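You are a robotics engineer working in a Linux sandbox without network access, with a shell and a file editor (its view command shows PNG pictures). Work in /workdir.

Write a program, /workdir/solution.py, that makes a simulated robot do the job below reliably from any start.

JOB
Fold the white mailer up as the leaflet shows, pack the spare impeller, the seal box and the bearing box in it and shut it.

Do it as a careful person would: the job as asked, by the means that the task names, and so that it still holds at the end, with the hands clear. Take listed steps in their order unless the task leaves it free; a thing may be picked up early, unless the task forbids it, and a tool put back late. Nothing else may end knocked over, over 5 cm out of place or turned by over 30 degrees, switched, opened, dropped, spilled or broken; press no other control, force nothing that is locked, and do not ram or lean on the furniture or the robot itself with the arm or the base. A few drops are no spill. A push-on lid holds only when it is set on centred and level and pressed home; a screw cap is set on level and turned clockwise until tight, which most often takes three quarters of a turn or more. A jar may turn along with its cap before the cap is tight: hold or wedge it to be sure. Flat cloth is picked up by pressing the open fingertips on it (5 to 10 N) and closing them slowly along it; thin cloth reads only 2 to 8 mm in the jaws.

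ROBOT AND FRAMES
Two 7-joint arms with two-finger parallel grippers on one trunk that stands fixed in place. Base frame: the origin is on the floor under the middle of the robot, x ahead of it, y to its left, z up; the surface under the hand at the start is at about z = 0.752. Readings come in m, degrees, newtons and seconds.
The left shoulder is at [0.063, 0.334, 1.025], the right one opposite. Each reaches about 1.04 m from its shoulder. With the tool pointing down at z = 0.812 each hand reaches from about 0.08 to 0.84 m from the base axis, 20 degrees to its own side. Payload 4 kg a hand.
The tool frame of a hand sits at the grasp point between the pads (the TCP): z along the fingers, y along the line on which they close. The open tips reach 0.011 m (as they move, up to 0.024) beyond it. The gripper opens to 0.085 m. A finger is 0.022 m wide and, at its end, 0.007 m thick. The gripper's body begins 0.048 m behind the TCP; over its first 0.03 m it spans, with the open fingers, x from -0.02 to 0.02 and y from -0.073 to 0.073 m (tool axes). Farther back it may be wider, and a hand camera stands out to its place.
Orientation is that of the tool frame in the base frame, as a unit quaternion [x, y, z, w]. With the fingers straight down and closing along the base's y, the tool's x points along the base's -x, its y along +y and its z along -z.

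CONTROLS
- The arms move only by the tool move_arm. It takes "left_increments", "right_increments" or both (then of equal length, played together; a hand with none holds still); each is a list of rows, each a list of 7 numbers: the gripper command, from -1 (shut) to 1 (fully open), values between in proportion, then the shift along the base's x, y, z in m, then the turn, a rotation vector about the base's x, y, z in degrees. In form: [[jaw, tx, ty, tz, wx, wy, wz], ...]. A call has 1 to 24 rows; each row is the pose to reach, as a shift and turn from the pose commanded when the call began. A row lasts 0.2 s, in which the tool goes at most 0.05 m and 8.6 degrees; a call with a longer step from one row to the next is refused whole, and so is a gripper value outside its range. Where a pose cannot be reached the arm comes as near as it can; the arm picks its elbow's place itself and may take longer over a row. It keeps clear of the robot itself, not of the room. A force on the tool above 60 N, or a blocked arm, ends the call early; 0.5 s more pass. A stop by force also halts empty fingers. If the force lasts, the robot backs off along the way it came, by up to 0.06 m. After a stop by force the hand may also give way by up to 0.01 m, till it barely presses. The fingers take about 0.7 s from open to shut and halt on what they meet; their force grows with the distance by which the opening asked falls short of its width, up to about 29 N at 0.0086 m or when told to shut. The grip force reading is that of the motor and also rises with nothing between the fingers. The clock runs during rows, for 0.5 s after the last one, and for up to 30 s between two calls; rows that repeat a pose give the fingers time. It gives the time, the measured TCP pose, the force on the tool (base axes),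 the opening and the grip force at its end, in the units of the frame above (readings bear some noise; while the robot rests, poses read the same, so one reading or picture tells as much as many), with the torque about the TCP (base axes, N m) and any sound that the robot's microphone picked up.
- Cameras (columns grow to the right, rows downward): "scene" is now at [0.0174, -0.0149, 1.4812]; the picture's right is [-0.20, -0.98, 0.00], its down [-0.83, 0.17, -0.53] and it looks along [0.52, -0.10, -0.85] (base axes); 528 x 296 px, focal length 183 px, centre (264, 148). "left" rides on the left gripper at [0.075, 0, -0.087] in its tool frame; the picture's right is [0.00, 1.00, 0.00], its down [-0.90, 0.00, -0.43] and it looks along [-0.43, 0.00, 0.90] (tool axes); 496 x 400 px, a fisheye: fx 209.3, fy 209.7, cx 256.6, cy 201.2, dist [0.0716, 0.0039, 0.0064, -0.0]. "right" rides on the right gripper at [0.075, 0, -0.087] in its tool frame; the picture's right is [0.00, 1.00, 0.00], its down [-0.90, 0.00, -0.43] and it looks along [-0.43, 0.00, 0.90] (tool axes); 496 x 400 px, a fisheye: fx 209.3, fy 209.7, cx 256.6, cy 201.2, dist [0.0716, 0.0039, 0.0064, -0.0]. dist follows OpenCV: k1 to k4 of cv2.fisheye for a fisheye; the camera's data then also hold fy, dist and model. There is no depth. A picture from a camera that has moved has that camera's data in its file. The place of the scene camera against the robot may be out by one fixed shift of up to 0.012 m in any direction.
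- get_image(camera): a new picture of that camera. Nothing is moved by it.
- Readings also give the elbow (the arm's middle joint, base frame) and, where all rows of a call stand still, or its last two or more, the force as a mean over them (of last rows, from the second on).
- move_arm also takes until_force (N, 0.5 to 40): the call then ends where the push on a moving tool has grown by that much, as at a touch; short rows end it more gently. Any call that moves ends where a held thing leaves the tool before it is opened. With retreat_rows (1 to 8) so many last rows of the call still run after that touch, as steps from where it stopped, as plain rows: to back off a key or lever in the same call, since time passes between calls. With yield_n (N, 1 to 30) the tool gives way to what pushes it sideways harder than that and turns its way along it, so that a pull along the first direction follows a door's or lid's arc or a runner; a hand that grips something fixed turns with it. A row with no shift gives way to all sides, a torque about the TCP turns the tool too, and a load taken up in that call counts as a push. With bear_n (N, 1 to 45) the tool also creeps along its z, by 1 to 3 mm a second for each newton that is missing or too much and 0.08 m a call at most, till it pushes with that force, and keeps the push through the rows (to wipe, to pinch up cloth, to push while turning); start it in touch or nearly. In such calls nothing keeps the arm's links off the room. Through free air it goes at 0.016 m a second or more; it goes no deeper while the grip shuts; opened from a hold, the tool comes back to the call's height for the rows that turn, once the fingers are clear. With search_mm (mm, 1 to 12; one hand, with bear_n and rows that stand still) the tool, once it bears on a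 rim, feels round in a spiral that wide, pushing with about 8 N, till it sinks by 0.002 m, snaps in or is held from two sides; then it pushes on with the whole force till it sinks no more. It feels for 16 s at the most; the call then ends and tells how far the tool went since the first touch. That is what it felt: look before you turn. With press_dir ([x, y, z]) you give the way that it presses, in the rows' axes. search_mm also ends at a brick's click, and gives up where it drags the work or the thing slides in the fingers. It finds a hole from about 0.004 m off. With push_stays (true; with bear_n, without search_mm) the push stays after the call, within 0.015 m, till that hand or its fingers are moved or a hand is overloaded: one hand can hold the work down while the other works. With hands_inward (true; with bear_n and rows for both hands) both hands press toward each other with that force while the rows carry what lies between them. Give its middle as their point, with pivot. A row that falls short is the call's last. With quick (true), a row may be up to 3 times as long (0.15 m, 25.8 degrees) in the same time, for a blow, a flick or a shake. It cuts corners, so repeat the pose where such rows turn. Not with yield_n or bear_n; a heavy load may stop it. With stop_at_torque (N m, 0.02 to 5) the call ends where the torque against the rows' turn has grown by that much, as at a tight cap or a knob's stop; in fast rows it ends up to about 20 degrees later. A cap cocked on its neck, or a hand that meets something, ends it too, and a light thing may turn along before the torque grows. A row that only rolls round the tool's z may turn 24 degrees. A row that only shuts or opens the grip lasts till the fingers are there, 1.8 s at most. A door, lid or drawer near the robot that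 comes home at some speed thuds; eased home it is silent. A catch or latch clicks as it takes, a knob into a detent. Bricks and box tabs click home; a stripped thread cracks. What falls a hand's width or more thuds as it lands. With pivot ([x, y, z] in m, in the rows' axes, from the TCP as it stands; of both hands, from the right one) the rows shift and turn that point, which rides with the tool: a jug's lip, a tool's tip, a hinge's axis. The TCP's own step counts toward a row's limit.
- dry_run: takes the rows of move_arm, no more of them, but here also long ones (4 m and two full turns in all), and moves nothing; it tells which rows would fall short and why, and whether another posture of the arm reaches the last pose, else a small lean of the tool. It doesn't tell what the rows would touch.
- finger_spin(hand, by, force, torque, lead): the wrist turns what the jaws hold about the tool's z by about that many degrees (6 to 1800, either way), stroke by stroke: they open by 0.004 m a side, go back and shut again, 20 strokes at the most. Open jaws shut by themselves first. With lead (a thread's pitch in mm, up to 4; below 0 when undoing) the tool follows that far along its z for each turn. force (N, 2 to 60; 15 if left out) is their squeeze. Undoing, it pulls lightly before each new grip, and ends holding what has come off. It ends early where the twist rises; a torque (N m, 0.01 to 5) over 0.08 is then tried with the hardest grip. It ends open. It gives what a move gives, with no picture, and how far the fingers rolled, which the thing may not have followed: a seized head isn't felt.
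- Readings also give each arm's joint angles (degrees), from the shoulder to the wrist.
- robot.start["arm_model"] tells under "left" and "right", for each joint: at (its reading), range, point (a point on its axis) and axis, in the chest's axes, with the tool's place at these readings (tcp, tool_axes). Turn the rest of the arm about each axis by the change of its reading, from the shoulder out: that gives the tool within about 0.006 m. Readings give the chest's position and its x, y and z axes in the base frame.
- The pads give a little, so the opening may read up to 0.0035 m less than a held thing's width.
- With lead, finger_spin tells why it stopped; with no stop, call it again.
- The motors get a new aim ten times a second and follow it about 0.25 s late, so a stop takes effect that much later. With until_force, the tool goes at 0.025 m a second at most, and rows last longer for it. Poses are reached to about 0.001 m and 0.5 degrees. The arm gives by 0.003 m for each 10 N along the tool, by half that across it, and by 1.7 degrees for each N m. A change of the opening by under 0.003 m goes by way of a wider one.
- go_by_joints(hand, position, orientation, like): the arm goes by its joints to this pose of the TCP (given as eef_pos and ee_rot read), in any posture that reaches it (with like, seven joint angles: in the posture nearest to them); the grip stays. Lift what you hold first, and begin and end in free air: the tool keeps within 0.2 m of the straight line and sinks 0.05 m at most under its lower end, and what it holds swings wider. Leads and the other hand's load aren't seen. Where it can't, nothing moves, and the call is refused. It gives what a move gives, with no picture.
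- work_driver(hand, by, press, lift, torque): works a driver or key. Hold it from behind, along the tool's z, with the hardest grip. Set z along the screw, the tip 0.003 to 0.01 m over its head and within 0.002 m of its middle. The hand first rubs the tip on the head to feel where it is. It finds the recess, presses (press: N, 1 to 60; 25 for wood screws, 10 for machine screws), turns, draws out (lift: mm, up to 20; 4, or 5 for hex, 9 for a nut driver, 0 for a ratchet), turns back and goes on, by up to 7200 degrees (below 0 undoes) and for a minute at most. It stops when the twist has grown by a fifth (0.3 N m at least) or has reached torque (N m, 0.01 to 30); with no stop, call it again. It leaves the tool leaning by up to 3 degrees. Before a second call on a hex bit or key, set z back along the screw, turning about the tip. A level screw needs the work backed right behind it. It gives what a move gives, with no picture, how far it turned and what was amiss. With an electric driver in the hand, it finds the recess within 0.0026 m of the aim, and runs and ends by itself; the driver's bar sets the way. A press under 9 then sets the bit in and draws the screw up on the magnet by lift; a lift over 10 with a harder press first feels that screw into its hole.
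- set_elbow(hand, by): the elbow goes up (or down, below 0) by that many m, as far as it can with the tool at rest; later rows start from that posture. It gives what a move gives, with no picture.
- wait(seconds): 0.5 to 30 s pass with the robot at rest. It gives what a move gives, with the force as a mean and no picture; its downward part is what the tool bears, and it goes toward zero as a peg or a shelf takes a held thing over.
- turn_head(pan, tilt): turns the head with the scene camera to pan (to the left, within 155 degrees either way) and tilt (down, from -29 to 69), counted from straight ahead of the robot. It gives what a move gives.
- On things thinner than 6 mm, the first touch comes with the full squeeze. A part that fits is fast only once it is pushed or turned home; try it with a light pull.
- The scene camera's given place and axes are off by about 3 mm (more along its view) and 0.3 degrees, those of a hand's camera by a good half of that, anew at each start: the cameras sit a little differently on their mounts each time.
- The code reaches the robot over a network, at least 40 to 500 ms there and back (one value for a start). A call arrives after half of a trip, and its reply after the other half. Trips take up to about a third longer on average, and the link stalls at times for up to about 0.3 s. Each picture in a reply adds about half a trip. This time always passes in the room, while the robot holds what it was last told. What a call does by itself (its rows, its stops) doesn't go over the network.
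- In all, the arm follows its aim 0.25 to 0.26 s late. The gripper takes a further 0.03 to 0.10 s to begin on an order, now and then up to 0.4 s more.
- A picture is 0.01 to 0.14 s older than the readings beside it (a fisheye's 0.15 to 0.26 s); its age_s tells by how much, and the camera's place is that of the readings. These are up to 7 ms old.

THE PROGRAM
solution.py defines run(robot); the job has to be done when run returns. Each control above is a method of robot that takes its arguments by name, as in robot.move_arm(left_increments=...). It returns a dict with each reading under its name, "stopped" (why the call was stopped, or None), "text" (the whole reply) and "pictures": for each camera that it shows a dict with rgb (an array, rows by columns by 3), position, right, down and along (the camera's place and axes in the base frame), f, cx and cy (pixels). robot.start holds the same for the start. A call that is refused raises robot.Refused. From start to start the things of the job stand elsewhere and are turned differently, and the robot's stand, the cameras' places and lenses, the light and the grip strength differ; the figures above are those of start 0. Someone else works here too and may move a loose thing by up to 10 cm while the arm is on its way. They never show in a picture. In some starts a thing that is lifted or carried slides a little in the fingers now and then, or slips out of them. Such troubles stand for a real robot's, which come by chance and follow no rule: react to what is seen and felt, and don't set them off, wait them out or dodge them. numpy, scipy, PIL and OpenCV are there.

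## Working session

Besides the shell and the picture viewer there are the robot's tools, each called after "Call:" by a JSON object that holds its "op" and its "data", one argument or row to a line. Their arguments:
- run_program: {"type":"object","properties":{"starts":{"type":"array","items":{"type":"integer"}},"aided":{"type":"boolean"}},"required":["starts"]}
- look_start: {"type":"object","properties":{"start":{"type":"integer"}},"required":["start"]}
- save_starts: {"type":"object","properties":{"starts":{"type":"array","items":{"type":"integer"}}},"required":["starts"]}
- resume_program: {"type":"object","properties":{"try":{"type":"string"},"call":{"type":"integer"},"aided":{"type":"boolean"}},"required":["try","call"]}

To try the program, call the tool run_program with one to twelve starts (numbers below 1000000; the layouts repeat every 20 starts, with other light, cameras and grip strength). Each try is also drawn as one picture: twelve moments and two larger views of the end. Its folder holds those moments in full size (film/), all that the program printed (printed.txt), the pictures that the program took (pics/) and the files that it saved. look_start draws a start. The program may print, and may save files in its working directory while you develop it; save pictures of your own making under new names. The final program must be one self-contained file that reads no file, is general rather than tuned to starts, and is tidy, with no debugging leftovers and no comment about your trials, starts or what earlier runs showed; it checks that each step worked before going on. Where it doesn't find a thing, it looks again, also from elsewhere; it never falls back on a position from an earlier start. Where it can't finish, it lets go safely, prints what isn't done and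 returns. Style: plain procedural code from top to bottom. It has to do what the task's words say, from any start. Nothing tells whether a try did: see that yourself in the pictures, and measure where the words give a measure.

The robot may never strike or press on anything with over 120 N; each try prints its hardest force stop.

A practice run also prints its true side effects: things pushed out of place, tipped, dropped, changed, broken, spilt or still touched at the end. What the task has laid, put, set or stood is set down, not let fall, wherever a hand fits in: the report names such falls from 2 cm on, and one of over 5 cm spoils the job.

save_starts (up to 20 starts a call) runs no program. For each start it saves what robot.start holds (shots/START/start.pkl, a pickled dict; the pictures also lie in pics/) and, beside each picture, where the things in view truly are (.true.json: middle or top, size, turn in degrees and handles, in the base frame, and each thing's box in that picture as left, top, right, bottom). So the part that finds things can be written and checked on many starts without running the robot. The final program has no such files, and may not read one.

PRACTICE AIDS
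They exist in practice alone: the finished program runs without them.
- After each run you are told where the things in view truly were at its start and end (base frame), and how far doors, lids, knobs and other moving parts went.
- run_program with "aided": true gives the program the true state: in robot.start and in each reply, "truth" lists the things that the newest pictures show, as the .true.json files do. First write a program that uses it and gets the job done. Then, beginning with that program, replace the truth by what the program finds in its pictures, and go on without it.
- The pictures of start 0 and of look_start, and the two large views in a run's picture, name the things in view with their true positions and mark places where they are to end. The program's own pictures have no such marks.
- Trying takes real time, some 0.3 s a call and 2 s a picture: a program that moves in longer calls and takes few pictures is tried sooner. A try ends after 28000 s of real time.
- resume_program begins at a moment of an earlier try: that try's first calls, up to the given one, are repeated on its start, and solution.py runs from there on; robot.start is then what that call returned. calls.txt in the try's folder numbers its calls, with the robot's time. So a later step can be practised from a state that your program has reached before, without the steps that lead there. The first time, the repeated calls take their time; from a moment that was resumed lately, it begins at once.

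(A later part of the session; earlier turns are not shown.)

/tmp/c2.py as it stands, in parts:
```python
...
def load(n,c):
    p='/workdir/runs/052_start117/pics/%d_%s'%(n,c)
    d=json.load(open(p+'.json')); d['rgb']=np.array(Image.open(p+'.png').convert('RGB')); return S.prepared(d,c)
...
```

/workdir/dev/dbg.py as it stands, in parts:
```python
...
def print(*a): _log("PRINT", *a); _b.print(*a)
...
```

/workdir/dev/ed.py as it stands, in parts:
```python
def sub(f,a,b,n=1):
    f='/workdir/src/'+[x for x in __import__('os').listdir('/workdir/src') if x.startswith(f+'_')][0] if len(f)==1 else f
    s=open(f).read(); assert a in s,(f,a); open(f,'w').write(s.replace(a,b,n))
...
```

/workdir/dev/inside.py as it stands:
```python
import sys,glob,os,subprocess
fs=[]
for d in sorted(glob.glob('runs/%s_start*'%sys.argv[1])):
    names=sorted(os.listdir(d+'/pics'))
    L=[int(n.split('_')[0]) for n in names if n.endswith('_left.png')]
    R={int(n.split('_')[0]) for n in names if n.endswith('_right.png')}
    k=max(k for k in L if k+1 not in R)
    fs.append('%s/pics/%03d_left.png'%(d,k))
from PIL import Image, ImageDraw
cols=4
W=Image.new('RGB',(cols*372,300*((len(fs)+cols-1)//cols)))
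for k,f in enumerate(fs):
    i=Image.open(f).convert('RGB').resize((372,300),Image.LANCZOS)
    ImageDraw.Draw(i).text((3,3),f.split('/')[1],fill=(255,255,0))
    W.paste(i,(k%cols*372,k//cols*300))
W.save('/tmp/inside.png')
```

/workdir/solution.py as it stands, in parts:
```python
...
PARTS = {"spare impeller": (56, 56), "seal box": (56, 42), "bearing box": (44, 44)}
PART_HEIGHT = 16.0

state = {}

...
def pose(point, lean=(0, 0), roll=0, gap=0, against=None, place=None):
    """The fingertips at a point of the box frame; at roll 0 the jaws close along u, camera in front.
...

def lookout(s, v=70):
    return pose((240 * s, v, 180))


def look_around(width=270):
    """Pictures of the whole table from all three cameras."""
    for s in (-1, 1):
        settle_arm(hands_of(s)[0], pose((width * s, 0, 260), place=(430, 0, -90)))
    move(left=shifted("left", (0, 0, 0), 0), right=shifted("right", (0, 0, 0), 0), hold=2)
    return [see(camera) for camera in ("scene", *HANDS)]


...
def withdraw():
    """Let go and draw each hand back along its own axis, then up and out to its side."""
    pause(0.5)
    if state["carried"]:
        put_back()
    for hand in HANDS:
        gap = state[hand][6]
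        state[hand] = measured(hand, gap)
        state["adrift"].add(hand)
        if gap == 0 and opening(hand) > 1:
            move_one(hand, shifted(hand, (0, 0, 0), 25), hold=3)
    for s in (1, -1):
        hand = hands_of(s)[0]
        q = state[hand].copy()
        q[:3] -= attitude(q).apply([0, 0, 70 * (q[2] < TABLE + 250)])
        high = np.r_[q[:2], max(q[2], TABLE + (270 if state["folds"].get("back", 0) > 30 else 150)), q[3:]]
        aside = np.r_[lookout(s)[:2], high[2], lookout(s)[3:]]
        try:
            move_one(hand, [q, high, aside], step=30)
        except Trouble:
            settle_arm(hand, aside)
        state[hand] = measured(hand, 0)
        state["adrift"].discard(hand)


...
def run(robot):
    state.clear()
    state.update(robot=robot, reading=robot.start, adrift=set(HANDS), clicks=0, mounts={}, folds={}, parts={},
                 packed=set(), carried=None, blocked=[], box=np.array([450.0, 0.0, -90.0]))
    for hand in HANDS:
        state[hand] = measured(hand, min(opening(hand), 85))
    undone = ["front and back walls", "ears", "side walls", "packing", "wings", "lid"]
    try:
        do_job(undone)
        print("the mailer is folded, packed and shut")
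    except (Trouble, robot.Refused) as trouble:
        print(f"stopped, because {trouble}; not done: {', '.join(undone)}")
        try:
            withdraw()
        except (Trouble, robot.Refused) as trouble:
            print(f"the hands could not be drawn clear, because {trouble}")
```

```bash
cd /workdir && cat src/g_*.py
```

```text
# ---------------------------------------------------------------- folding

def route_to_work():
    """Places of the blank from where it lies to where it is folded, a quarter turn apart at most."""
    front, right, left = state["mat"]
    goal = np.array([front + (160 if front < 335 else 84), np.clip(0, right + 480, left - 480), -90])
    turn = wrap(state["box"][2] + 90)
    state["box"][2] = turn - 90
    if abs(turn) < 100:
        return [state["box"].copy(), goal]
    return [state["box"].copy(), np.array([front + 150, goal[1], turn / 2 - 90]), goal]


def slide_blank(goal):
    """Slide the blank along the table with a fingertip in each of two opposite corners."""
    start = state["box"].copy()
    ways = [(a, b) for a in (1, -1) for b in (1, -1)]
    a, b = max(ways, key=lambda way: min(turned((145 * way[0], 64 * way[1]), yaw)[1]
                                         for yaw in np.linspace(start[2], goal[2], 5)))
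    rolls = {"left": -180 * np.floor((min(start[2], goal[2]) + 95) / 180),
             "right": -180 * np.ceil((max(start[2], goal[2]) + 85) / 180)}

    def cage(play, height, place=None):
        return {hand: pose((s * a * (145 + play), s * b * (64.5 + play), height), roll=rolls[hand], place=place)
                for hand, s in zip(HANDS, (1, -1))}

    for _ in range(3):
        start = state["box"].copy()
        move(**cage(7, 110))
        locate([see(hand) for hand in HANDS])
        state["box"][2] = start[2] + wrap(state["box"][2] - start[2])
        if np.linalg.norm(state["box"] - start) < 10:
            break
    start = state["box"].copy()
    move(**cage(7, 25))
    move(**cage(7, -1), step=5)
    if max(tips_at(hand)[2] for hand in HANDS) > 5:
        raise Trouble("a finger did not reach the table")
    move(**cage(0.5, -1), step=4)
    places = np.linspace(start, goal, 2 + int(np.abs((goal - start) / (10, 10, 3)).max()))
    path = [cage(0.5, -1, place) for place in places]
    move(**{hand: [poses[hand] for poses in path] for hand in HANDS}, step=15)
    state["box"] = np.array(goal)
    move(**cage(5, 3))
    move(**cage(5, 130))
    move(**{hand: np.r_[state[hand][0], goal[1] + 270 * s, TABLE + 170, state[hand][3:]]
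            for hand, s in zip(HANDS, (1, -1))})


def fold_front():
    """Prise the front wall up by its edge and bend it well past upright, so that it stays."""
    def at(angle, r=60):
        over = np.clip((angle - 54) / 60, 0, 1)
        point = (-25 - 25 * over, -WALL_V - r * cosd(angle), HALF + r * sind(angle))
        return on_panel(point, (0, sind(angle), cosd(angle)), (-20 * over, -10 * over))

    def edge(v, z):
        return pose((-25, v, z), against=(0, 1, 0))

    move(left=[edge(-131, z) for z in (120, 50, 25, 12, 8, 6)],
         right=[pose((15, 38, 120), (25, 20)), *landing((15, 38, 5), (25, 20))])
    press("right", 32, 8)
    inward = dict(bear_n=15, press_dir=direction((0, 1, 0)).tolist())
    for start in (0, 9, 6, 9):
        move(left=edge(-128, -2), step=5)
        move(left=state["left"], hold=3, **inward)
        arc = [(0, 74.6 * (cosd(start) - cosd(a)), 74.6 * (sind(a) - sind(start))) for a in range(start + 3, 55, 3)]
        move(left=[shifted("left", by) for by in arc], **inward)
        move(left=[at(62, 70), at(70, 66), at(80), at(89)], hold=4)
        if force("left")[1] < -1.5:
            break
        move(left=[at(70, 66), edge(-135, 65), edge(-135, 8)])
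    else:
        raise Trouble("the front wall did not come up")
    move(left=[at(a) for a in range(98, 136, 9)])
    move(left=[at(a) for a in (140, 144, 148, 152)], step=4)
    pause(18)
    move(left=[at(a) for a in range(140, 69, -10)])
    release("right")
    move(left=[shifted("left", (0, 0, 80)), lookout(-1)], right=[shifted("right", (20, 10, 80)), lookout(1)])


def fold_back():
    """Crease the back wall by tipping the floor up, then get under the lid and bend the wall over."""
    def handle(angle, gap, r=45):
        lean = 0.45 * angle
        point = (45, WALL_V * (1 - 2 * cosd(angle)) + r * sind(lean), HALF + 2 * WALL_V * sind(angle) + r * cosd(lean))
        return pose(point, (10, lean), -90, gap)

    def at(angle, u, r, lean):
        point = (u, WALL_V + r * cosd(angle), HALF + r * sind(angle))
        return on_panel(point, (0, -sind(angle), cosd(angle)), lean, -15)

    def beneath(angle, lean):
        q = pose((78, WALL_V + 208 * cosd(angle), HALF + 208 * sind(angle)), lean, -15)
        normal = direction((0, -sind(angle), cosd(angle)))
        local = np.clip(4 * attitude(q).inv().apply(normal), -1, 1)
        q[:3] -= attitude(q).apply([11 * local[0], 7 * local[1], -20]) + HALF * normal
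        return q

    move(right=[handle(0, 40, 130), handle(0, 40, 70), handle(0, 40)],
         left=[pose((-60, 105, 130), (-25, 15), 90), *landing((-60, 105, 6), (-25, 15), 90)])
    press("left", 22, 8)
    pinch("right", handle(0, 0))
    move(right=[handle(a, 0) for a in range(6, 67, 6)], hold=2)
    move(right=[handle(a, 0) for a in range(58, 29, -7)])
    check_pinch("right")
    release("left", (-15, 10, 35))
    move(left=[shifted("left", (-40, 0, 70)), pose((-130, 40, 150), (-30, 0), 45)])
    move(right=[handle(a, 0) for a in range(21, -1, -7)], left=pose((-100, 0, 130), (-25, -10)))
    move(left=[pose((-55, -10, 100), (-25, -10)), *landing((-55, -10, 6), (-25, -10))])
    press("left", 20, 8)
    move(right=handle(0, 30), hold=2)
    move(right=[handle(0, 30, 110), pose((200, 100, 130), (35, 0), -45), pose((200, 250, 70), (52, 0), -15),
                pose((125, 250, 20), (52, 0), -15)])
    move(right=[pose((85, 252, 16), (52, 0), -15), pose((64, 254, 22), (52, 0), -15)], step=25)
    move(right=[beneath(20, (52, 0)), beneath(30, (52, 2)), beneath(40, (52, 4))], step=30)
    rise = [beneath(52, (52, 6)), beneath(65, (52, 10)), beneath(76, (52, 12)),
            at(88, 55, 200, (50, 14)), at(100, 55, 198, (50, 16))]
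    move(right=rise, step=30)
    move(right=rise[-2::-1], step=30)
    release("left")
    move(left=[pose((-65, -15, 110), (-30, 0), against=DOWN), pose((-150, -20, 100), (-45, 0), against=DOWN),
               *landing((-150, -20, 8), (-45, 0))])
    press("left", 20, 10)
    move(right=rise + [at(112, 55, 192, (48, 20)), at(126, 50, 180, (35, 24))], step=30)
    down = [at(127, 40, 140, (15, 24)), at(128, 30, 100, (5, 22)), at(129, 30, 62, (0, 20)), at(135, 30, 62, (0, 15))]
    move(right=down[:3], step=30)
    move(right=down[3:] + [at(a, 30, 62, (0, 10)) for a in (143, 148, 152)], step=4)
    pause(18)
    move(right=down[::-1] + [at(123, 50, 180, (35, 24)), at(110, 55, 192, (48, 20)),
                             at(95, 55, 198, (50, 16)), at(75, 55, 200, (50, 14))])
    release("left", (-20, 0, 35))
    move(right=[shifted("right", (90, 10, 20)), lookout(1)], left=[pose((-230, -20, 130), (-25, 0)), lookout(-1)])
    state["folds"]["front"] = 82


def fold_ears(s):
    """Swing the two ears of one side in, well past square, with the other hand on the floor."""
    pusher, holder = hands_of(s)
    lean = (-8 * s, -8)

    def beside(u, v, z, tilt=54):
        return pose((u * s, v, z), (tilt * s, 0), -10 * s)

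    def ear(end, angle):
        away = -10 * np.clip((angle - 90) / 50, 0, 1) * (end > 0)
        point = (s * (90 + 33 * cosd(angle)), end * (WALL_V - 33 * sind(angle)), 17)
        return on_panel(point, (-s * sind(angle), -end * cosd(angle), 0), (54 * s, away), -10 * s)

    way_in = [pose((-200 * s, -25, 180), (-20 * s, -10)), pose((-90 * s, -25, 170), (-20 * s, -10)),
              pose((-10 * s, -12, 120), lean)]
    move_pair(s, [beside(240, 70, 160, 20), beside(230, 70, 120, 40), beside(190, 90, 40)],
              way_in + landing((0, -5, 6), lean))
    press(holder, 20, 6)
    for end in (1, -1):
        swing = [*range(-30, 91, 15), *np.linspace(100, 163 + 3 * end, 7)]
        move_one(pusher, [beside(180, 92 * end, 25), beside(125, 92 * end, 18)] + [ear(end, a) for a in swing], hold=12)
        move_one(pusher, [ear(end, a) for a in range(145, 64, -20)] + [beside(175, 20 * end, 25)])
    move_one(pusher, beside(220, -25, 120, 30))
    release(holder)
    move_one(holder, way_in[::-1])
    state["folds"]["back"] = 80


def fold_side(s):
    """Raise a side wall, roll its inner wall over the ears and press the tab home."""
    pusher, holder = hands_of(s)

    def grip(gap, z=45):
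        return pose((-s * (25 + 0.3 * (z - 45)), -WALL_V, z), (-28 * s, 0), 90 * s, gap)

    def behind(u, v):
        return pose((u * s, v, 105), (50 * s, 10), -10 * s, against=(0, -1, 0))

    def low(u, z):
        return pose((u * s, -8, z), (52 * s, 0), -12 * s)

    def raising(angle, lean):
        point = (s * (WALL_U + 130 * cosd(angle)), -8, HALF + 130 * sind(angle))
        normal = (-s * sind(angle), 0, cosd(angle))
        return on_panel(point, normal, (s * lean, -6 * angle / 90), -12 * s * (lean / 52) ** 2)

    def rolling(angle, lean, gap=None):
        across = np.array([cosd(lean), -sind(lean)])
        finger = np.array([WALL_U - 7 * sind(angle / 2) - 50 * sind(angle) + HALF * cosd(angle),
                           RIM + 7 * cosd(angle / 2) + 50 * cosd(angle) + HALF * sind(angle)])
        finger += 7 * np.clip((105 - angle) / 30, 0, 1) * across
        gap = gap or (96.5 - finger[0]) / across[0]
        u, z = finger + across * gap / 2
        return pose((s * u, -8, z), (s * lean, -7), 0, gap)

    def closing(u, z, lean):
        across = np.array([cosd(lean), -sind(lean)])
        gap = (95.5 - u - 40 * sind(lean)) / across[0]
        u, z = np.array([u, z]) + across * gap / 2
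        return pose((s * u, -8, z), (s * lean, -7), 0, gap)

    def astride(z, gap, v=-8):
        return pose((90 * s, v, z), (0, -7), 0, gap)

    move_pair(s, pose((240 * s, -20, 150), (30 * s, 0), -12 * s),
              [pose((-220 * s, -50, 180), (-15 * s, 0), 20 * s), pose((-90 * s, -60, 170), (-25 * s, 0), 60 * s, 30),
               grip(45, 130), grip(45, 70), grip(45)])
    pinch(holder, grip(0))
    if state["folds"].get(("inner", -s), 0) < 80:
        move_one(pusher, [behind(220, 60), behind(170, 110), behind(110, 105), behind(105, 60)])
        move_one(pusher, behind(105, 38), step=6, hold=5)
        move_one(pusher, [behind(105, 70), behind(220, 75)])
    move_one(pusher, [low(300, 70), low(290, 25)])
    move_one(holder, swung(grip(0), (-s * WALL_U, 0, 0), (0, -s, 0), 10), turn=4)
    check_pinch(holder)
    move_one(pusher, [low(245, 16), low(222, 16)], step=25)
    move_pair(s, low(222, 35), grip(0), turn=4)
    check_pinch(holder)
    move_one(pusher, [raising(*way) for way in ((30, 52), (45, 50), (60, 45), (70, 40), (80, 35), (90, 30))], step=30)
    move_one(pusher, [rolling(*way) for way in ((20, 28, 15), (45, 25, 45), (70, 20, 62), (90, 18), (110, 14),
                                                (135, 8), (150, 2))], step=15)
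    for way in ((66, 27, -3), (70, 26, -8), (73, 27, -10), (76, 29, -10), (80, 31, -10), (84, 33, -8), (87, 33, 0)):
        move_one(pusher, closing(*way), step=10)
    move_one(pusher, astride(32, 7), hold=2)
    move_one(pusher, astride(14, 7), step=3)
    move_one(pusher, astride(20, 30), hold=3)
    move_one(pusher, [astride(110, 30, -16), astride(110, 0, -16), astride(90, 0, -5)], hold=2)
    move_one(pusher, pose((88 * s, -5, 67), (0, -7), against=DOWN), step=3, hold=2)
    move_one(pusher, [astride(110, 0, -16), pose((200 * s, -40, 170), (15 * s, -7))])
    move_one(holder, grip(30), hold=2)
    move_one(holder, [grip(30, 130), pose((-200 * s, -60, 170), (-25 * s, 0), 30 * s)])
    state["folds"].update(front=90, back=85)


def fold_wing(s):
    """Swing a wing of the lid in, well past square, with the other hand on the tuck."""
    pusher, holder = hands_of(s)

    def grip(gap, z=212):
        return pose((20 * s, WALL_V, z), (-25 * s, 0), 90 * s, gap)

    def beside(u, v, z, tilt=54):
        return pose((u * s, v, z), (tilt * s, 0), -10 * s)

    def wing(angle):
        point = (s * (81.5 + 45 * cosd(angle)), WALL_V - 45 * sind(angle), 122)
        lean = (54 * s, -8 * np.clip((angle - 90) / 50, 0, 1))
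        return on_panel(point, (-s * sind(angle), -cosd(angle), 0), lean, -10 * s)

    move_pair(s, [beside(240, 60, 170, 20), beside(240, 60, 160, 40), beside(200, 100, 130)],
              [pose((-200 * s, 20, 290), (-15 * s, 0), 10 * s), pose((-60 * s, 20, 290), (-25 * s, 0), 45 * s, 30),
               grip(55, 275), grip(55)])
    pinch(holder, grip(0))
    swing = [*range(-20, 91, 11), *np.linspace(100, 160, 7)]
    move_one(pusher, [beside(130, 95, 122)] + [wing(a) for a in swing], hold=12)
    move_one(pusher, [wing(a) for a in range(145, 74, -14)] + [beside(190, 0, 130)])
    move_one(holder, grip(40), hold=2)
    move_pair(s, beside(240, 0, 200, 30), [grip(40, 285), pose((-220 * s, 20, 280), (-20 * s, 0), 30 * s)])


def apex(lid):
    """Where the tuck's crease is (v, z) when the lid stands so many degrees above shut."""
    return np.array([WALL_V - LID * cosd(lid), RIM + LID * sind(lid)])


def hold_rim():
    """Pin the box down by its left wall."""
    def rim(u, z, roll=270):
        return pose((u, 0, z), (-22, 0), roll, 60)

    move(left=[rim(-220, 200, 150), rim(-170, 200)] + [rim(-99, z) for z in (130, 100, 88, 83)])
    press("left", 25, 77)


def raise_lid():
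    """Lift a half shut lid from under its tuck and bend it back, so that it stands again."""
    def under(angle, u=56):
        return pose((u, WALL_V - 118 * cosd(angle), RIM - 17 + 118 * sind(angle)), (52, 0), -15)

    move(right=[pose((230, -60, 130), (40, 0), -15), under(16, 130), under(16)], hold=2)
    move(right=[under(angle) for angle in range(24, 125, 10)], step=15, hold=10)
    move(right=[under(angle) for angle in range(110, 49, -12)] + [under(50, 200)])
    release("left", (-15, 0, 35))


def crease_tuck(lid, tuck):
    """Pinch the tuck where it stands and turn it forward while the lid leans back."""
    def grip(lid, tuck, gap, r=36):
        u = 5 + (r - 36) / 4
        q = swung(pose((0, 0, 0), (14, 0), -90, gap), (0, 0, 0), (1, 0, 0), 90 - lid + tuck)
        q[:3] = to_base((u, *(apex(lid) + r * np.array([-cosd(lid - tuck), sind(lid - tuck)]))))
        return q

    move(right=[pose((200, 50, 295), (14, 0), -45, 50)] + [grip(90 - lid, tuck, 50, r) for r in (120, 100, 36)])
    pinch("right", grip(90 - lid, tuck, 0))
    ways = ((97, 25), (108, 55), (120, 85), (128, 105), (132, 115))
    move(right=[grip(*way, 0) for way in ways if way[1] > tuck + 20], turn=6, hold=10)
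    move(right=[grip(120, 90, 0), grip(105, 68, 0)], turn=6)
    check_pinch("right")
    move(right=grip(105, 68, 40), hold=2)
    move(right=[grip(105, 68, 40, 100), pose((20, 0, 280), (8, -10), -90, 70)])


def jaws(middle, gap, lean):
    """The right hand over the lid with its jaws one behind the other, their middle at (v, z)."""
    return pose((10, middle[0], middle[1] + 1.5), (8, lean), -90, gap)


def lower_lid():
    """Bring the lid down with the jaws astride the tuck's crease, until the tuck is behind the front wall."""
    def astride(lid, tuck, gap, lean=0, r=None, back=0, off=0):
        along = np.array([-cosd(lid - tuck), sind(lid - tuck)])
        tuck_out = np.array([along[1], -along[0]])
        lid_out = np.array([sind(lid), cosd(lid)])
        across = np.array([cosd(lean), -sind(lean)])
        finger = (HALF + off) * tuck_out + 7 * np.clip(0.5 + 3 * tuck_out @ across, 0, 1) * (across + along)
        r = r or (HALF - (finger + gap * across) @ lid_out) / (along @ lid_out)
        return jaws(apex(lid) + (back, 0) + finger + r * along + across * gap / 2, gap, lean)

    move(right=[pose((10, 80, 270), (8, 0), -90, 70), pose((10, 120, 245), (8, 0), -90, 70)])
    move(right=[astride(105, 56, 70, 0, 35, 10, 20), astride(105, 56, 70, 0, 35, 10), astride(98, 66, 70, 0, 35, 10),
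                astride(90, 80, 70, 0, 35, 8), astride(82, 94, 60, 0, 35, 5), astride(75, 103, 52, 0, 36, 3),
                astride(67, 110, 44, 0, 38, 1)], step=8, hold=2)
    move(right=[astride(lid, tuck, 44, lean) for lid, tuck, lean in (
        (58, 115, -4), (50, 119, -7), (44, 120, -10), (38, 119, -12), (32, 116, -12), (26, 112, -11),
        (20, 107, -10), (15, 103, -8))], step=6)


def press_lid():
    """Push the lid home with the rear finger."""
    def on_lid(lid, r, gap, lean=0):
        finger = (WALL_V - r * cosd(lid) + HALF * sind(lid), RIM + r * sind(lid) + HALF * cosd(lid))
        return jaws(finger - np.array([cosd(lean), -sind(lean)]) * gap / 2, gap, lean)

    if tips_at("right")[0] > 100:
        move(right=[on_lid(80, 75, 60) + [0, -120, 0, 0, 0, 0, 0], on_lid(45, 75, 60), on_lid(25, 62, 60)])
    move(right=[on_lid(14, 58, 60, -8), on_lid(12, 64, 66, -4), on_lid(10, 70, 66), on_lid(2, 75, 66),
                on_lid(-6, 75, 66)], step=4, hold=5)
    move(right=shifted("right", (0, 0, 60)))
    release("left", (-15, 0, 35))
    state["folds"]["back"] = 91
```

```bash
cd /workdir && cat src/c_*.py; cat dev/build.sh; cat dev/ed.py; cat dev/sum.sh
```

```text
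# ---------------------------------------------------------------- seeing

def greenness(rgb):
    red, green, blue = cv2.split(rgb)
    return np.minimum(green - red, 2 * (green - blue)) / (red + green + blue + 60) / 0.12


def prepared(picture, camera):
    """A picture balanced on the green mat, with its place in mm and a map that is 1 on the mat."""
    rgb = cv2.GaussianBlur(picture["rgb"].astype(np.float32), (0, 0), 0.7)
    mat = greenness(rgb) > 0.4
    if mat.any():
        rgb *= np.float32([66, 110, 90]) / np.median(rgb[mat], axis=0)
    return dict(picture, camera=camera, rgb=rgb, green=np.clip(greenness(rgb), -0.3, 1.0),
                position=np.array(picture["position"]) * 1000,
                axes=np.array([picture["right"], picture["down"], picture["along"]]))


def see(camera):
    return prepared(state["robot"].get_image(camera=camera)["pictures"][camera], camera)


def project(view, points, mount=None):
    """Pixels of base points. A mount error is a shift and a small turn in the camera's axes."""
    p = (points - view["position"]) @ view["axes"].T
    mount = state["mounts"].get(view["camera"]) if mount is None else mount
    if mount is not None:
        p = p - mount[:3] + np.cross(np.radians(mount[3:]), p)
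    if "dist" in view:
        r = np.hypot(p[..., 0], p[..., 1]) + 1e-9
        t = np.arctan2(r, p[..., 2])
        scale = t * np.polyval(np.r_[view["dist"][::-1], 1], t * t) / r
    else:
        scale = 1 / np.maximum(p[..., 2], 1e-3)
    return p[..., :2] * scale[..., None] * [view["f"], view.get("fy", view["f"])] + [view["cx"], view["cy"]]


def sample(image, pixels):
    pixels = np.clip(pixels, -50, 2000).astype(np.float32)
    return cv2.remap(image, pixels[..., 0], pixels[..., 1], cv2.INTER_LINEAR)


def covered(view, outlines):
    """Which pixels of a picture lie within any of the outlines."""
    cover = np.zeros(view["green"].shape, np.uint8)
    for outline in outlines:
        cv2.fillPoly(cover, [np.int32(np.clip(project(view, outline), -2000, 2000) * 16)], 1, shift=4)
    return cover > 0


def outline_matches(view, slabs, reach, mount):
    """Pair the points on a shape's silhouette with the nearest steps to green in the picture.

    Gives for each pair the point's index and face, the outward normal and the pixel of the
    step, and the number of silhouette points that have the mat beside them.
    """
    cover = np.zeros(view["green"].shape, np.uint8)
    pixels = [project(view, slab, mount) for slab in slabs]
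    for slab in pixels:
        for share in (0, 0.33, 0.67, 1):
            face = slab[0, 0] + share * (slab[0, 1] - slab[0, 0])
            cv2.fillPoly(cover, [np.int32(np.clip(face, -2000, 2000) * 16)], 1, shift=4)
    points, ahead = np.concatenate(pixels, axis=2)
    normal = (ahead[0] - points[0])[:, ::-1] * [1, -1]
    normal /= np.linalg.norm(normal, axis=1, keepdims=True) + 1e-9
    index, normal = np.tile(np.arange(len(normal)), 2), np.vstack([normal, -normal])
    face = np.argmax((points[:, index] * normal).sum(-1), axis=0)
    at = points[face, index]
    beyond = sample(cover, at[:, None] + normal[:, None] * np.array([[2.5], [5.0]]))
    inside = (at > 8).all(1) & (at < np.array(cover.shape[::-1]) - 8).all(1)
    keep = inside & (beyond.max(1) == 0) & (sample(cover, (at - 2.5 * normal)[:, None])[:, 0] > 0)
    index, face, normal, at = index[keep], face[keep], normal[keep], at[keep]
    if len(index) == 0:
        return index, face, normal, at, 0
    steps = np.arange(-reach - 3, reach + 3.1, 0.5)
    profile = sample(view["green"], at[:, None] + normal[:, None] * steps[:, None])
    kernel = np.float32([[-1, -2, -3, -4, -4, -3, 0, 3, 4, 4, 3, 2, 1]]) / 17
    rise = cv2.filter2D(profile, -1, kernel)
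    crest = (rise > 0.35) & (rise >= cv2.dilate(rise, np.ones((1, 3))))
    best = 6 + np.argmax((crest * (rise + 1 - 0.4 * np.abs(steps) / reach))[:, 6:-6], axis=1)
    before, peak, after = (rise[np.arange(len(best)), best + k] for k in (-1, 0, 1))
    shift = steps[best] + 0.5 * np.clip((after - before) / (2 * (2 * peak - before - after) + 1e-6), -1, 1)
    good = crest[np.arange(len(best)), best]
    found = at + normal * shift[:, None]
    return index[good], face[good], normal[good], found[good], int((profile.max(1) > 0.6).sum())


def fit(views, shape, guess, spread, reaches=(14, 9, 6, 4, 3, 3)):
    """Fit the values named in spread (their uncertainty) so that a shape's silhouette meets the pictures.

    Values named (camera, 0..5) are mount errors. Gives the values, the number of silhouette
    points that match and their share of those that could.
    """
    spread = dict(spread, bleed=0.5)
    names, sigma = list(spread), np.array(list(spread.values()), float)
    values = {**dict.fromkeys(names, 0.0), **guess}
    start = np.array([values[name] for name in names])

    def mount(values, view):
        if (view["camera"], 0) in values:
            return np.array([values[view["camera"], k] for k in range(6)])

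    def misses(values, matches):
        points = np.concatenate(shape(values), axis=2)[0]
        return np.concatenate([
            ((project(view, points[face, index], mount(values, view)) - found) * normal).sum(1) + values["bleed"]
            for view, (index, face, normal, found, _) in zip(views, matches)])

    for reach in reaches:
        matches = [outline_matches(view, shape(values), reach, mount(values, view)) for view in views]
        miss = misses(values, matches)
        slope = np.array([(misses({**values, name: values[name] + 0.01}, matches) - miss) / 0.01 for name in names]).T
        now = np.array([values[name] for name in names])
        step = np.zeros(len(names))
        for _ in range(4):
            weight = 0.3 / (1 + ((miss + slope @ step) / (0.25 * reach)) ** 2) ** 2
            step = -np.linalg.solve(slope.T * weight @ slope + np.diag(sigma ** -2),
                                    slope.T * weight @ miss + (now - start) / sigma ** 2)
        values.update(zip(names, now + step))
    count = int((np.abs(miss + slope @ step) < 1.5).sum())
    return values, count, count / max(1, sum(match[4] for match in matches))


def flap_angle(view, name):
    """The angle at which the free edges of an ear or a wing lie best on edges in a picture."""
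    layers = np.dstack([np.log(view["rgb"].mean(2) + 10), 0.3 * view["green"]])
    free = np.abs(RIMS[name][0, 0, :, 0]) > abs(PANELS[name][1][0]) + 3
    angles = np.arange(-21, 121, 3)
    scores, areas = [], []
    for angle in angles:
        at, ahead = project(view, box_shape({name: angle})[list(PANELS).index(name)].mean(1)[:, free])
        normal = (ahead - at)[:, ::-1] * [1, -1]
        normal /= np.linalg.norm(normal, axis=1, keepdims=True) + 1e-9
        profile = sample(layers, at[:, None] + normal[:, None] * np.arange(-3, 4)[:, None])
        scores.append(np.minimum(np.abs(profile[:, 2:] - profile[:, :-2]).sum(2).max(1), 0.1).mean())
        areas.append(cv2.contourArea(at.astype(np.float32)))
    return angles[np.argmax(np.array(scores) * (np.array(areas) > 0.4 * max(areas)))]


CELL = 4.0
GRID = np.stack(np.meshgrid(np.arange(120, 1040, CELL), np.arange(-800, 800, CELL), indexing="ij"), -1)


def map_pixels(points):
    return (np.asarray(points)[..., 1::-1] - GRID[0, 0, ::-1]) / CELL


def from_above(view, layer, height=0, grid=GRID):
    """A picture's layer as it lies on a level plane over the table."""
    return sample(view[layer], project(view, np.dstack([grid, np.full(grid.shape[:2], TABLE + height)])))


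def search_mailer(view, folds, yaws):
    """The place where the mailer, folded as given, fills a gap in the mat best."""
    card = 1 - np.clip(from_above(view, "green"), 0, 1)
    card = cv2.copyMakeBorder(card, 100, 100, 100, 100, cv2.BORDER_CONSTANT, value=1)
    x, y, _ = state["box"]
    eye = view["position"]
    best = (-np.inf, None)
    for yaw in yaws:
        shadow = np.zeros((201, 201), np.float32)
        for slab in mailer_shape({**folds, "x": x, "y": y, "yaw": yaw}):
            ray = slab[0, 0] - eye
            flat = eye + ray * (TABLE - eye[2]) / ray[:, 2:]
            cv2.fillPoly(shadow, [np.int32((flat[:, 1::-1] - [y, x]) / CELL * 16 + 1600)], 1, shift=4)
        around = cv2.dilate(shadow, np.ones((13, 13))) - shadow
        score = cv2.matchTemplate(card, shadow / shadow.sum() - around / around.sum(), cv2.TM_CCORR)
        cell = np.unravel_index(np.argmax(score), score.shape)
        if score[cell] > best[0]:
            best = (score[cell], np.r_[GRID[cell], yaw])
    return best[1]


def measure_mat(views):
    """The mat's front edge and its right and left edges."""
    green = np.max([from_above(view, "green") for view in views], axis=0) > 0.6
    green = cv2.morphologyEx(green.astype(np.uint8), cv2.MORPH_OPEN, np.ones((5, 5)))
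    rows = np.flatnonzero(green.sum(1) * CELL > 450)
    if len(rows) < 50:
        raise Trouble("the table is not in view")
    columns = np.flatnonzero(green[rows[0]:rows[0] + 80].mean(0) > 0.4)
    return GRID[rows[0], 0, 0], GRID[0, columns[0], 1], GRID[0, columns[-1], 1]


def part_colour(view, name):
    """How much each pixel has a part's own colour, from 0 to 1."""
    red, green, blue = cv2.split(view["rgb"])
    if name == "bearing box":
        strength = red - 1.2 * green - 2 * np.maximum(0, green - blue)
    elif name == "seal box":
        strength = blue - 1.15 * green
    else:
        brassy = 3 * np.minimum(red - 0.95 * green, 1.9 * green - red)
        strength = np.minimum(np.minimum(red, green) - 1.5 * blue, brassy)
    return np.clip(strength / (red + green + blue + 30) / 0.08, 0, 1)


def disc(radius):
    n = int(np.ceil(radius))
    return np.float32(np.hypot(*np.mgrid[-n:n + 1, -n:n + 1]) <= radius)


def search_part(views, name, allowed):
    """The most likely place of a part among the allowed map cells, and how clear it is there."""
    inner, outer = disc(26 / CELL), disc(56 / CELL)
    ring = outer - np.pad(disc(40 / CELL), 4)
    scores = []
    for view in views:
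        colour = from_above(dict(view, colour=part_colour(view, name)), "colour", 10)
        scores.append(cv2.filter2D(colour, -1, inner / inner.sum()) - 1.5 * cv2.filter2D(colour, -1, ring / ring.sum()))
    score = np.sort(scores, axis=0)[-2:].mean(0) * allowed
    cell = np.unravel_index(np.argmax(score), score.shape)
    return score[cell], GRID[cell]


def measure_part(view, name, near, share=0.6, axes=(0, 1, 2)):
    """The place of a part from a close picture that shows this share of its outline, or None.

    Of its length, width and thickness, the last one named in axes is taken to be upright.
    """
    half = 2.0 if name == "spare impeller" else PART_HEIGHT / 2
    rim = rim_points(part_outline(name), half, 2.5)[..., axes]
    rim[..., 2] -= rim[..., 2].min()

    def shape(values):
        return [to_base(rim, (values["x"], values["y"], values["yaw"]))]

    colour = cv2.morphologyEx(part_colour(view, name), cv2.MORPH_CLOSE, disc(12).astype(np.uint8))
    for ground in (view["green"], 1 - colour):
        tries = [fit([dict(view, green=ground)], shape, dict(x=near[0], y=near[1], yaw=yaw),
                     dict(x=15, y=15, yaw=20), (12, 7, 4, 3))
                 for yaw in ((0,) if name == "spare impeller" else range(0, 180, 30))]
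        values, count, _ = max(tries, key=lambda result: result[1])
        if count > share * rim.shape[2]:
            return np.array([values["x"], values["y"], values["yaw"]])
    return None


#!/bin/bash
# build.sh [final | TRY CALL 'python body']
cd /workdir; cat src/[a-h]_*.py > solution.py
[ "$1" = final ] && exit
cat dev/dbg.py >> solution.py
if [ -n "$1" ]; then python3 - "$@" >> solution.py <<'EOP'
import sys,textwrap
print("_STATE=%r\n_CALL=%s\ndef _resume():\n%s"%(open("runs/%s/state_%s.pk"%(sys.argv[1],sys.argv[2]),"rb").read(),sys.argv[2],textwrap.indent(sys.argv[3],"    ")))
EOP
fi
python3 -c "import ast;ast.parse(open('solution.py').read())"
def sub(f,a,b,n=1):
    f='/workdir/src/'+[x for x in __import__('os').listdir('/workdir/src') if x.startswith(f+'_')][0] if len(f)==1 else f
    s=open(f).read(); assert a in s,(f,a); open(f,'w').write(s.replace(a,b,n))
def cut(f,a,b,new):
    f='/workdir/src/'+[x for x in __import__('os').listdir('/workdir/src') if x.startswith(f+'_')][0] if len(f)==1 else f
    s=open(f).read(); i=s.index(a); j=s.index(b,i+1) if b else len(s); open(f,'w').write(s[:i]+new+s[j:])
#!/bin/bash
# sum.sh [run number]: short account of each start of a run
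cd /workdir; date +%H:%M; n=${1:-$(ls runs | tail -1 | cut -d_ -f1)}
for d in runs/${n}_*; do echo "## $d: $(grep '^==' $d/log.txt | grep -v END | awk '{print $2}' | sed 's/(.*//; s/fold_//' | tr '\n' ' ')"; grep -h "PRINT\|CRASH\|REFUSED\|== END\|STOP\|TEXT" $d/log.txt | grep -v "fold_side.*left the tool\|_lid.*left the tool\|set_down.*as was asked\|drag.*as was asked\|fold_side.*heard: click'\]$" | cut -c1-${2:-230}; done
```

```bash
cd /workdir && cat > /tmp/e.py <<'EOF'
import sys; sys.path.insert(0,'dev')
from ed import *
sub('a','PART_HEIGHT = 16.0\n','PART_HEIGHT = 16.0\nAHEAD = (430.0, 0.0, -90.0)     # a frame square in front of the robot: x, y and the direction of u\n')
sub('e','place=(430, 0, -90)','place=AHEAD')
sub('e','''def lookout(s, v=70):
    return pose((240 * s, v, 180))
''','''def lookout(s, v=70, place=None):
    return pose((240 * s, v, 180), place=place)
''')
sub('h','''        aside = np.r_[lookout(s)[:2], high[2], lookout(s)[3:]]
''','''        aside = lookout(s, place=state["box"] if state["folds"] else AHEAD)
        aside[2] = high[2]
''')
sub('h','box=np.array([450.0, 0.0, -90.0])','box=np.array(AHEAD)')
EOF
python3 /tmp/e.py && grep -n "lookout\|AHEAD" src/*.py | cut -c1-170; dev/build.sh final; awk 'length>120' solution.py; python3 dev/inside.py 069
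```

```text
src/a_head.py:20:AHEAD = (430.0, 0.0, -90.0)     # a frame square in front of the robot: x, y and the direction of u
src/e_look.py:3:def lookout(s, v=70, place=None):
src/e_look.py:10:        settle_arm(hands_of(s)[0], pose((width * s, 0, 260), place=AHEAD))
src/e_look.py:73:    """Pictures from both hands at their lookouts beside the mailer, at each v in spots."""
src/e_look.py:76:        move(left=lookout(-1, v), right=lookout(1, v))
src/e_look.py:78:            settle_arm(hands_of(s)[0], lookout(s, v))
src/e_look.py:115:    move(left=lookout(-1), right=lookout(1))
src/f_parts.py:315:    move_pair(s, [pose((150 * s, -30, 150), roll=-45 * s), lookout(s)])
src/f_parts.py:352:    move_one(hand, [part_pose(at(0), 110, state[hand][6], lean), part_pose(at(150 * s), 150, 0, lean), lookout(s)])
src/g_fold.py:80:    move(left=[shifted("left", (0, 0, 80)), lookout(-1)], right=[shifted("right", (20, 10, 80)), lookout(1)])
src/g_fold.py:134:    move(right=[shifted("right", (90, 10, 20)), lookout(1)], left=[pose((-230, -20, 130), (-25, 0)), lookout(-1)])
src/h_main.py:32:        aside = lookout(s, place=state["box"] if state["folds"] else AHEAD)
src/h_main.py:153:                 packed=set(), carried=None, blocked=[], box=np.array(AHEAD))
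```

View /tmp/inside.png

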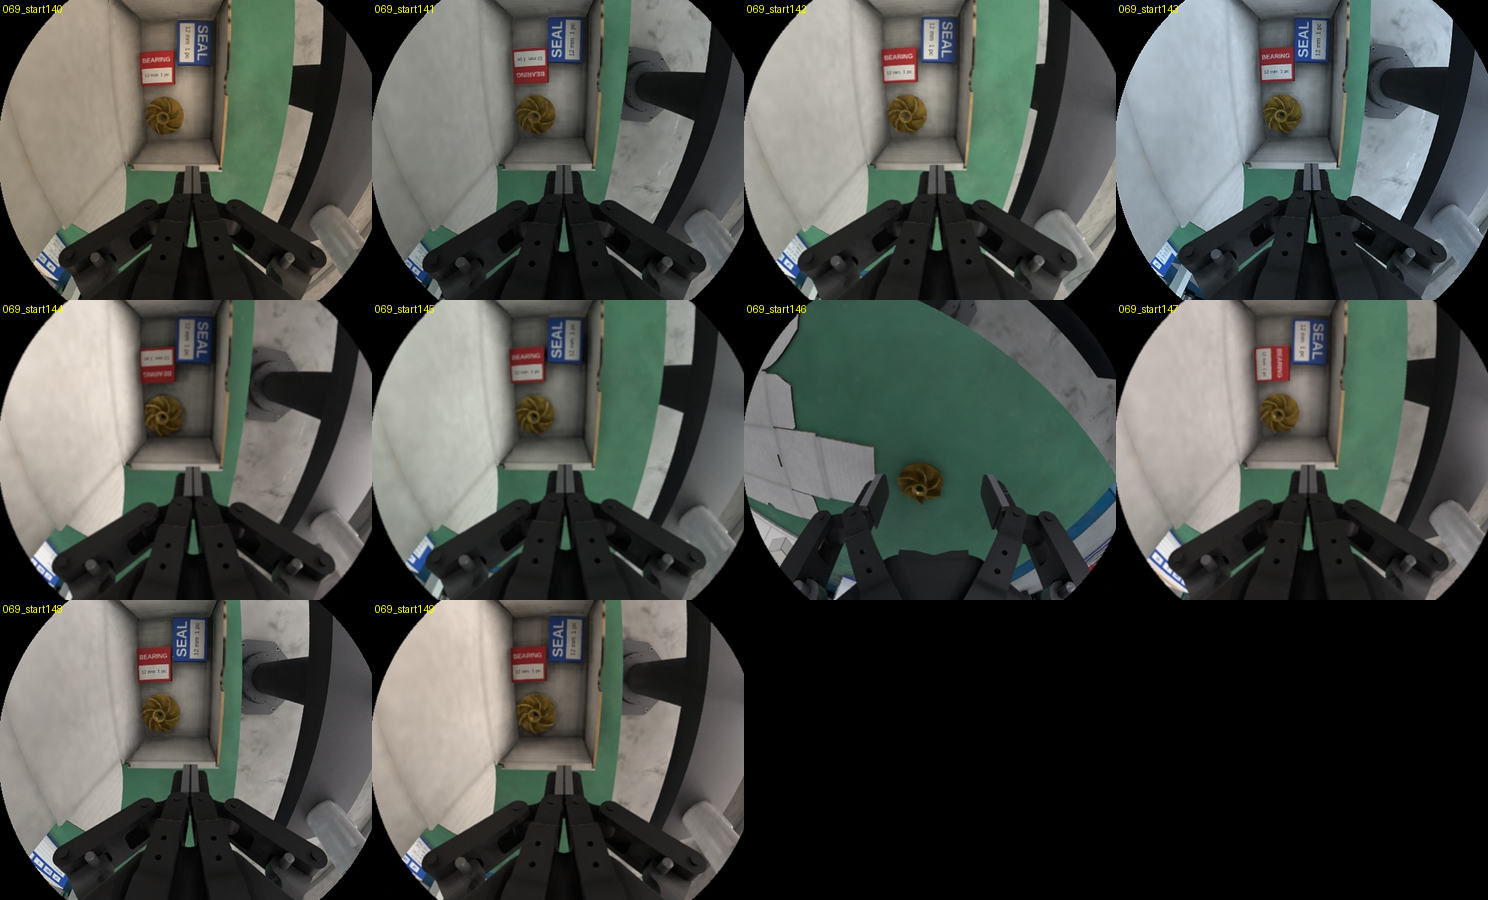

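Call:
{"op": "run_program", "data": {
  "starts": [146]
}}

```text
start 146: the program ran to its end; ended at 799 s after 379 calls; force stops 0; side effects: none; picture: runs/070_start146/film.png
truly, at the start (base frame, m): white mailer middle [0.564, -0.017, 0.753], turned 110.0 degrees; spare impeller middle [0.407, 0.263, 0.76], turned -16.0 degrees; white mailer inside top [0.56, -0.018, 0.755], turned 110.0 degrees; seal box middle [0.532, -0.24, 0.76], turned -73.0 degrees; bearing box middle [0.368, -0.459, 0.76], turned -179.0 degrees; white mailer right outer wall middle [0.518, 0.106, 0.753], turned to -0.0 degrees (shut 90.0, open 0.0); white mailer right wall top middle [0.504, 0.144, 0.753], turned to 0.0 degrees (shut 90.0, open 0.0); white mailer right front ear middle [0.607, 0.119, 0.753], turned to -0.0 degrees (shut 90.0, open 0.0); white mailer right back ear middle [0.443, 0.058, 0.753], turned to 0.0 degrees (shut 90.0, open 0.0); white mailer right inner wall middle [0.49, 0.181, 0.753], turned to 0.0 degrees (shut 90.0, open 0.0); white mailer front wall middle [0.647, 0.014, 0.753], turned to -0.0 degrees (shut 90.0, open 0.0); white mailer back wall middle [0.48, -0.048, 0.753], turned to -0.0 degrees (shut 90.0, open 0.0); white mailer right lid wing middle [0.361, 0.025, 0.753], turned to 0.0 degrees (shut 90.0, open 0.0); white mailer lid middle [0.398, -0.078, 0.753], turned to -0.0 degrees (shut 90.0, open 0.0); white mailer left front ear middle [0.685, -0.092, 0.753], turned to -0.0 degrees (shut 90.0, open 0.0); white mailer left outer wall middle [0.609, -0.14, 0.753], turned to -0.0 degrees (shut 90.0, open 0.0)
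truly, at the end (base frame, m): white mailer middle [0.453, 0.0, 0.753], turned -94.0 degrees; white mailer left wall top middle [0.46, 0.09, 0.828], turned to 92.2 degrees (shut 90.0, open 0.0); white mailer right wall top middle [0.446, -0.09, 0.828], turned to 90.4 degrees (shut 90.0, open 0.0); white mailer left outer wall middle [0.46, 0.094, 0.791], turned to 89.6 degrees (shut 90.0, open 0.0); white mailer right outer wall middle [0.445, -0.093, 0.791], turned to 89.6 degrees (shut 90.0, open 0.0); white mailer right lid wing middle [0.449, -0.081, 0.799], turned to 90.4 degrees (shut 90.0, open 0.0); white mailer left inner wall middle [0.459, 0.087, 0.792], turned to 87.2 degrees (shut 90.0, open 0.0); white mailer right inner wall middle [0.446, -0.086, 0.792], turned to 89.1 degrees (shut 90.0, open 0.0); white mailer lid middle [0.453, 0.0, 0.826], turned to 91.6 degrees (shut 90.0, open 0.0); white mailer back wall middle [0.503, -0.004, 0.791], turned to 91.0 degrees (shut 90.0, open 0.0); white mailer tuck flap middle [0.404, 0.004, 0.79], turned to 88.0 degrees (shut 90.0, open 0.0); white mailer front wall middle [0.401, 0.004, 0.791], turned to 89.3 degrees (shut 90.0, open 0.0); leaflet middle [0.858, -0.047, 0.885], turned -88.0 degrees
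truly, parts that move: white mailer right outer wall turns from 90 (shut) to 0 (open) degrees: -0 at the start, -0 to 90.4 on the way, 89.6 at the end; white mailer right wall top turns from 90 (shut) to 0 (open) degrees: 0 at the start, 0 to 92.8 on the way, 90.4 at the end; white mailer right front ear turns from 90 (shut) to 0 (open) degrees: -0 at the start, -27.9 to 155.4 on the way, 89.5 at the end; white mailer right back ear turns from 90 (shut) to 0 (open) degrees: 0 at the start, -27.6 to 156.2 on the way, 89.5 at the end; white mailer right inner wall turns from 90 (shut) to 0 (open) degrees: 0 at the start, 0 to 110.5 on the way, 89.1 at the end; white mailer front wall turns from 90 (shut) to 0 (open) degrees: -0 at the start, -0 to 147 on the way, 89.3 at the end; white mailer back wall turns from 90 (shut) to 0 (open) degrees: -0 at the start, -0 to 147.7 on the way, 91 at the end; white mailer right lid wing turns from 90 (shut) to 0 (open) degrees: 0 at the start, 0 to 158.8 on the way, 90.4 at the end
the mailer is folded, packed and shut
```

```bash
cd /workdir && cat dev/dbg.py; python3 - <<'EOF'
import json,glob
for s in range(20):
    f=glob.glob(f'shots/{s}/pics/*scene*.true.json')+glob.glob(f'shots/{s}/*scene*.true.json')
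    if not f: print(s,'none'); continue
    d=json.load(open(f[0]))
    d=d if isinstance(d,list) else d.get('things',d)
    try:
        print(s,[ (t['name'][:6],t.get('middle'),t.get('turn',t.get('turned',t.get('yaw_deg')))) for t in d if t['name'] in('white mailer',)])
    except Exception as e: print(s,str(d)[:300]); break
EOF
```

```text
# ======== development only
import sys as _sys, pickle as _pk, traceback as _tb, builtins as _b
def _log(*a):
    with open("log.txt", "a") as f: f.write(" ".join(str(x) for x in a) + "\n")
def print(*a): _log("PRINT", *a); _b.print(*a)
def _fm(v, k=0): return "(" + ",".join("%.*f" % (k, x) for x in v) + ")"
_D = dict(n=0, T={}, last={}, call=0)
def _where():
    f = _sys._getframe(2); names = []
    while f:
        if f.f_code.co_name not in ("send", "move", "move_one", "move_pair", "call", "run", "_run", "wrapped", "<lambda>", "see", "settle_arm", "press", "pinch", "release", "pause", "<listcomp>") and f.f_globals is globals(): names.append("%s:%d" % (f.f_code.co_name, f.f_lineno))
        f = f.f_back
    return names[0] if names else "run"
class _Robot:
    def __init__(s, r): s.r = r; s.start = r.start; s.Refused = r.Refused
    def __getattr__(s, name):
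        def call(**k):
            w = _where()
            try: r = getattr(s.r, name)(**k)
            except s.r.Refused as e: _log("REFUSED", w, name, e); raise
            _D["call"] += 1
            T = {t["name"].replace("white mailer ", ""): t for t in (r.get("truth") or [])}
            if name == "get_image":
                _D["n"] += 1
                _pk.dump(dict(r["pictures"][k["camera"]], truth=r.get("truth"), state={a: b for a, b in state.items() if a in ("box", "folds", "mounts", "parts", "mat")}), open("%03d_%s_%s.pkl" % (_D["n"], w.split(":")[0].replace("_", ""), k["camera"]), "wb"))
            line = "#%d %.0fs %s %s" % (_D["call"], r.get("t", 0), w, {"move_arm": "", "go_by_joints": "J"}.get(name, name))
            if name != "get_image":
                old = state.get("reading"); state["reading"] = r
                for h in HANDS:
                    if h + "_increments" in k or k.get("hand") == h or np.linalg.norm(force(h)) > 3:
                        line += " %s%sF%s" % (h[0].upper(), _fm(tips_at(h)), _fm(force(h))) + ("g%.1f" % opening(h) if opening(h) > 0.5 else "")
                with open("joints.txt", "a") as f: f.write("%d %s %s %s\n" % (_D["call"], w, _fm(r["left_joint angles"]), _fm(r["right_joint angles"])))
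                state["reading"] = old
            ch = ""
            for n, t in sorted(T.items()):
                if "now" in t: v = "%.0f" % (t["now"] + 1e-3); key = "".join(x[0] for x in n.split()) if n != "lid" else n; v = "0" if v == "-0" else v; sh = v
                elif "centre" in t and n in ("white mailer", *PARTS):
                    key = n.split()[-1][:3] if n in ("white mailer", "spare impeller") else n[:3]; v = str(t["centre"]) + str(t["yaw"]) + str(t.get("tilt"))
                    sh = _fm(to_box(np.array(t["centre"]) * 1000)) + "y%.0f" % wrap(t["yaw"] - state["box"][2]) + ("t%.0f" % t["tilt"] if t.get("tilt") else "")
                else: continue
                if _D["last"].get(key, "0") != v: ch += " %s=%s" % (key, sh)
                _D["last"][key] = v
            _D["T"].update(T)
            ex = [l for l in r["text"].split("\n") if l and not l.startswith(("t:", "left", "right", "chest", "head", "stops so far", "stopped"))] if name != "get_image" else []
            _log(line + (" |" + ch if ch else "") + (" TEXT " + str(ex) if ex else "") + (" STOP " + r["stopped"] if r.get("stopped") else ""))
            return r
        return call
_fit_mailer = fit_mailer
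def fit_mailer(*a, **k):
    v, c, s = r = _fit_mailer(*a, **k); t = _D["T"].get("white mailer")
    _D["fit"] = (c * s, "   FIT", _fm([v["x"], v["y"], v["yaw"]], 1), ("err" + _fm([v["x"] - t["centre"][0] * 1000, v["y"] - t["centre"][1] * 1000, wrap(v["yaw"] - t["yaw"])], 1)) if t else "", c, "%.2f" % s,
         " ".join("%s=%.0f" % (n if isinstance(n, str) else ("r" if n[1] > 0 else "l") + n[0].replace(" ", ""), v[n]) for n in list(a[2])[-4:]))
    _D.setdefault("fits", []).append(_D["fit"])
    return r
_locate = locate
def locate(*a, **k):
    _D["fits"] = []
    try: _locate(*a, **k)
    finally: _log(*max(_D["fits"])[1:], "| all", " ".join("%.0f" % f[0] for f in _D["fits"]))
_sight = sight_part
def sight_part(name, *a):
    d = _sight(name, *a); t = _D["T"].get(name); p = state["parts"][name]
    if t: _log("   PART", name, "moved %.0f" % d, "err" + _fm([p[0] - t["centre"][0] * 1000, p[1] - t["centre"][1] * 1000, wrap(p[2] - t["yaw"], 180)], 1))
    return d
def _mark(f):
    def wrapped(*a, **k):
        _log("== %s%s @%d" % (f.__name__, a if len(str(a)) < 30 else "", _D["call"]), " ".join("%s=%s" % kv for kv in _D["last"].items() if len(kv[1]) < 5 and kv[1] != "0"))
        _pk.dump({a: b for a, b in state.items() if a not in ("robot", "reading")}, open("state_%d.pk" % _D["call"], "wb"))
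        return f(*a, **k)
    return wrapped
for _n in "survey lay_out park lay_flat push_forward carry_aside slide_blank fold_front fold_back fold_ears fold_side pack fold_wing hold_rim crease_tuck lower_lid press_lid drag withdraw".split():
    if _n in globals(): globals()[_n] = _mark(globals()[_n])
_run = run
def run(robot):
    try:
        if "_resume" in globals():
            state.clear(); state.update(_pk.loads(_STATE), robot=_Robot(robot), reading=robot.start); _D["call"] = _CALL; _resume()
        else: _run(_Robot(robot))
    except Exception: _log("CRASH", " | ".join("%s:%d" % (f.name, f.lineno) for f in _tb.extract_tb(_sys.exc_info()[2]) if f.name != "wrapped"), repr(_sys.exc_info()[1]))
    _log("== END", " ".join("%s=%s" % kv for kv in _D["last"].items() if len(kv[1]) < 5 and kv[1] != "0"))
_measure_lid = measure_lid
def measure_lid():
    r = _measure_lid(); _log("   LID", r); return r
raise_lid = _mark(raise_lid)
0 [('white ', None, None)]
1 [('white ', None, None)]
2 [('white ', None, None)]
3 [('white ', None, None)]
4 [('white ', None, None)]
5 [('white ', None, None)]
6 [('white ', None, None)]
7 [('white ', None, None)]
8 [('white ', None, None)]
9 [('white ', None, None)]
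10 [('white ', None, None)]
11 [('white ', None, None)]
12 [('white ', None, None)]
13 [('white ', None, None)]
14 [('white ', None, None)]
15 [('white ', None, None)]
16 [('white ', None, None)]
17 [('white ', None, None)]
18 [('white ', None, None)]
19 [('white ', None, None)]
```

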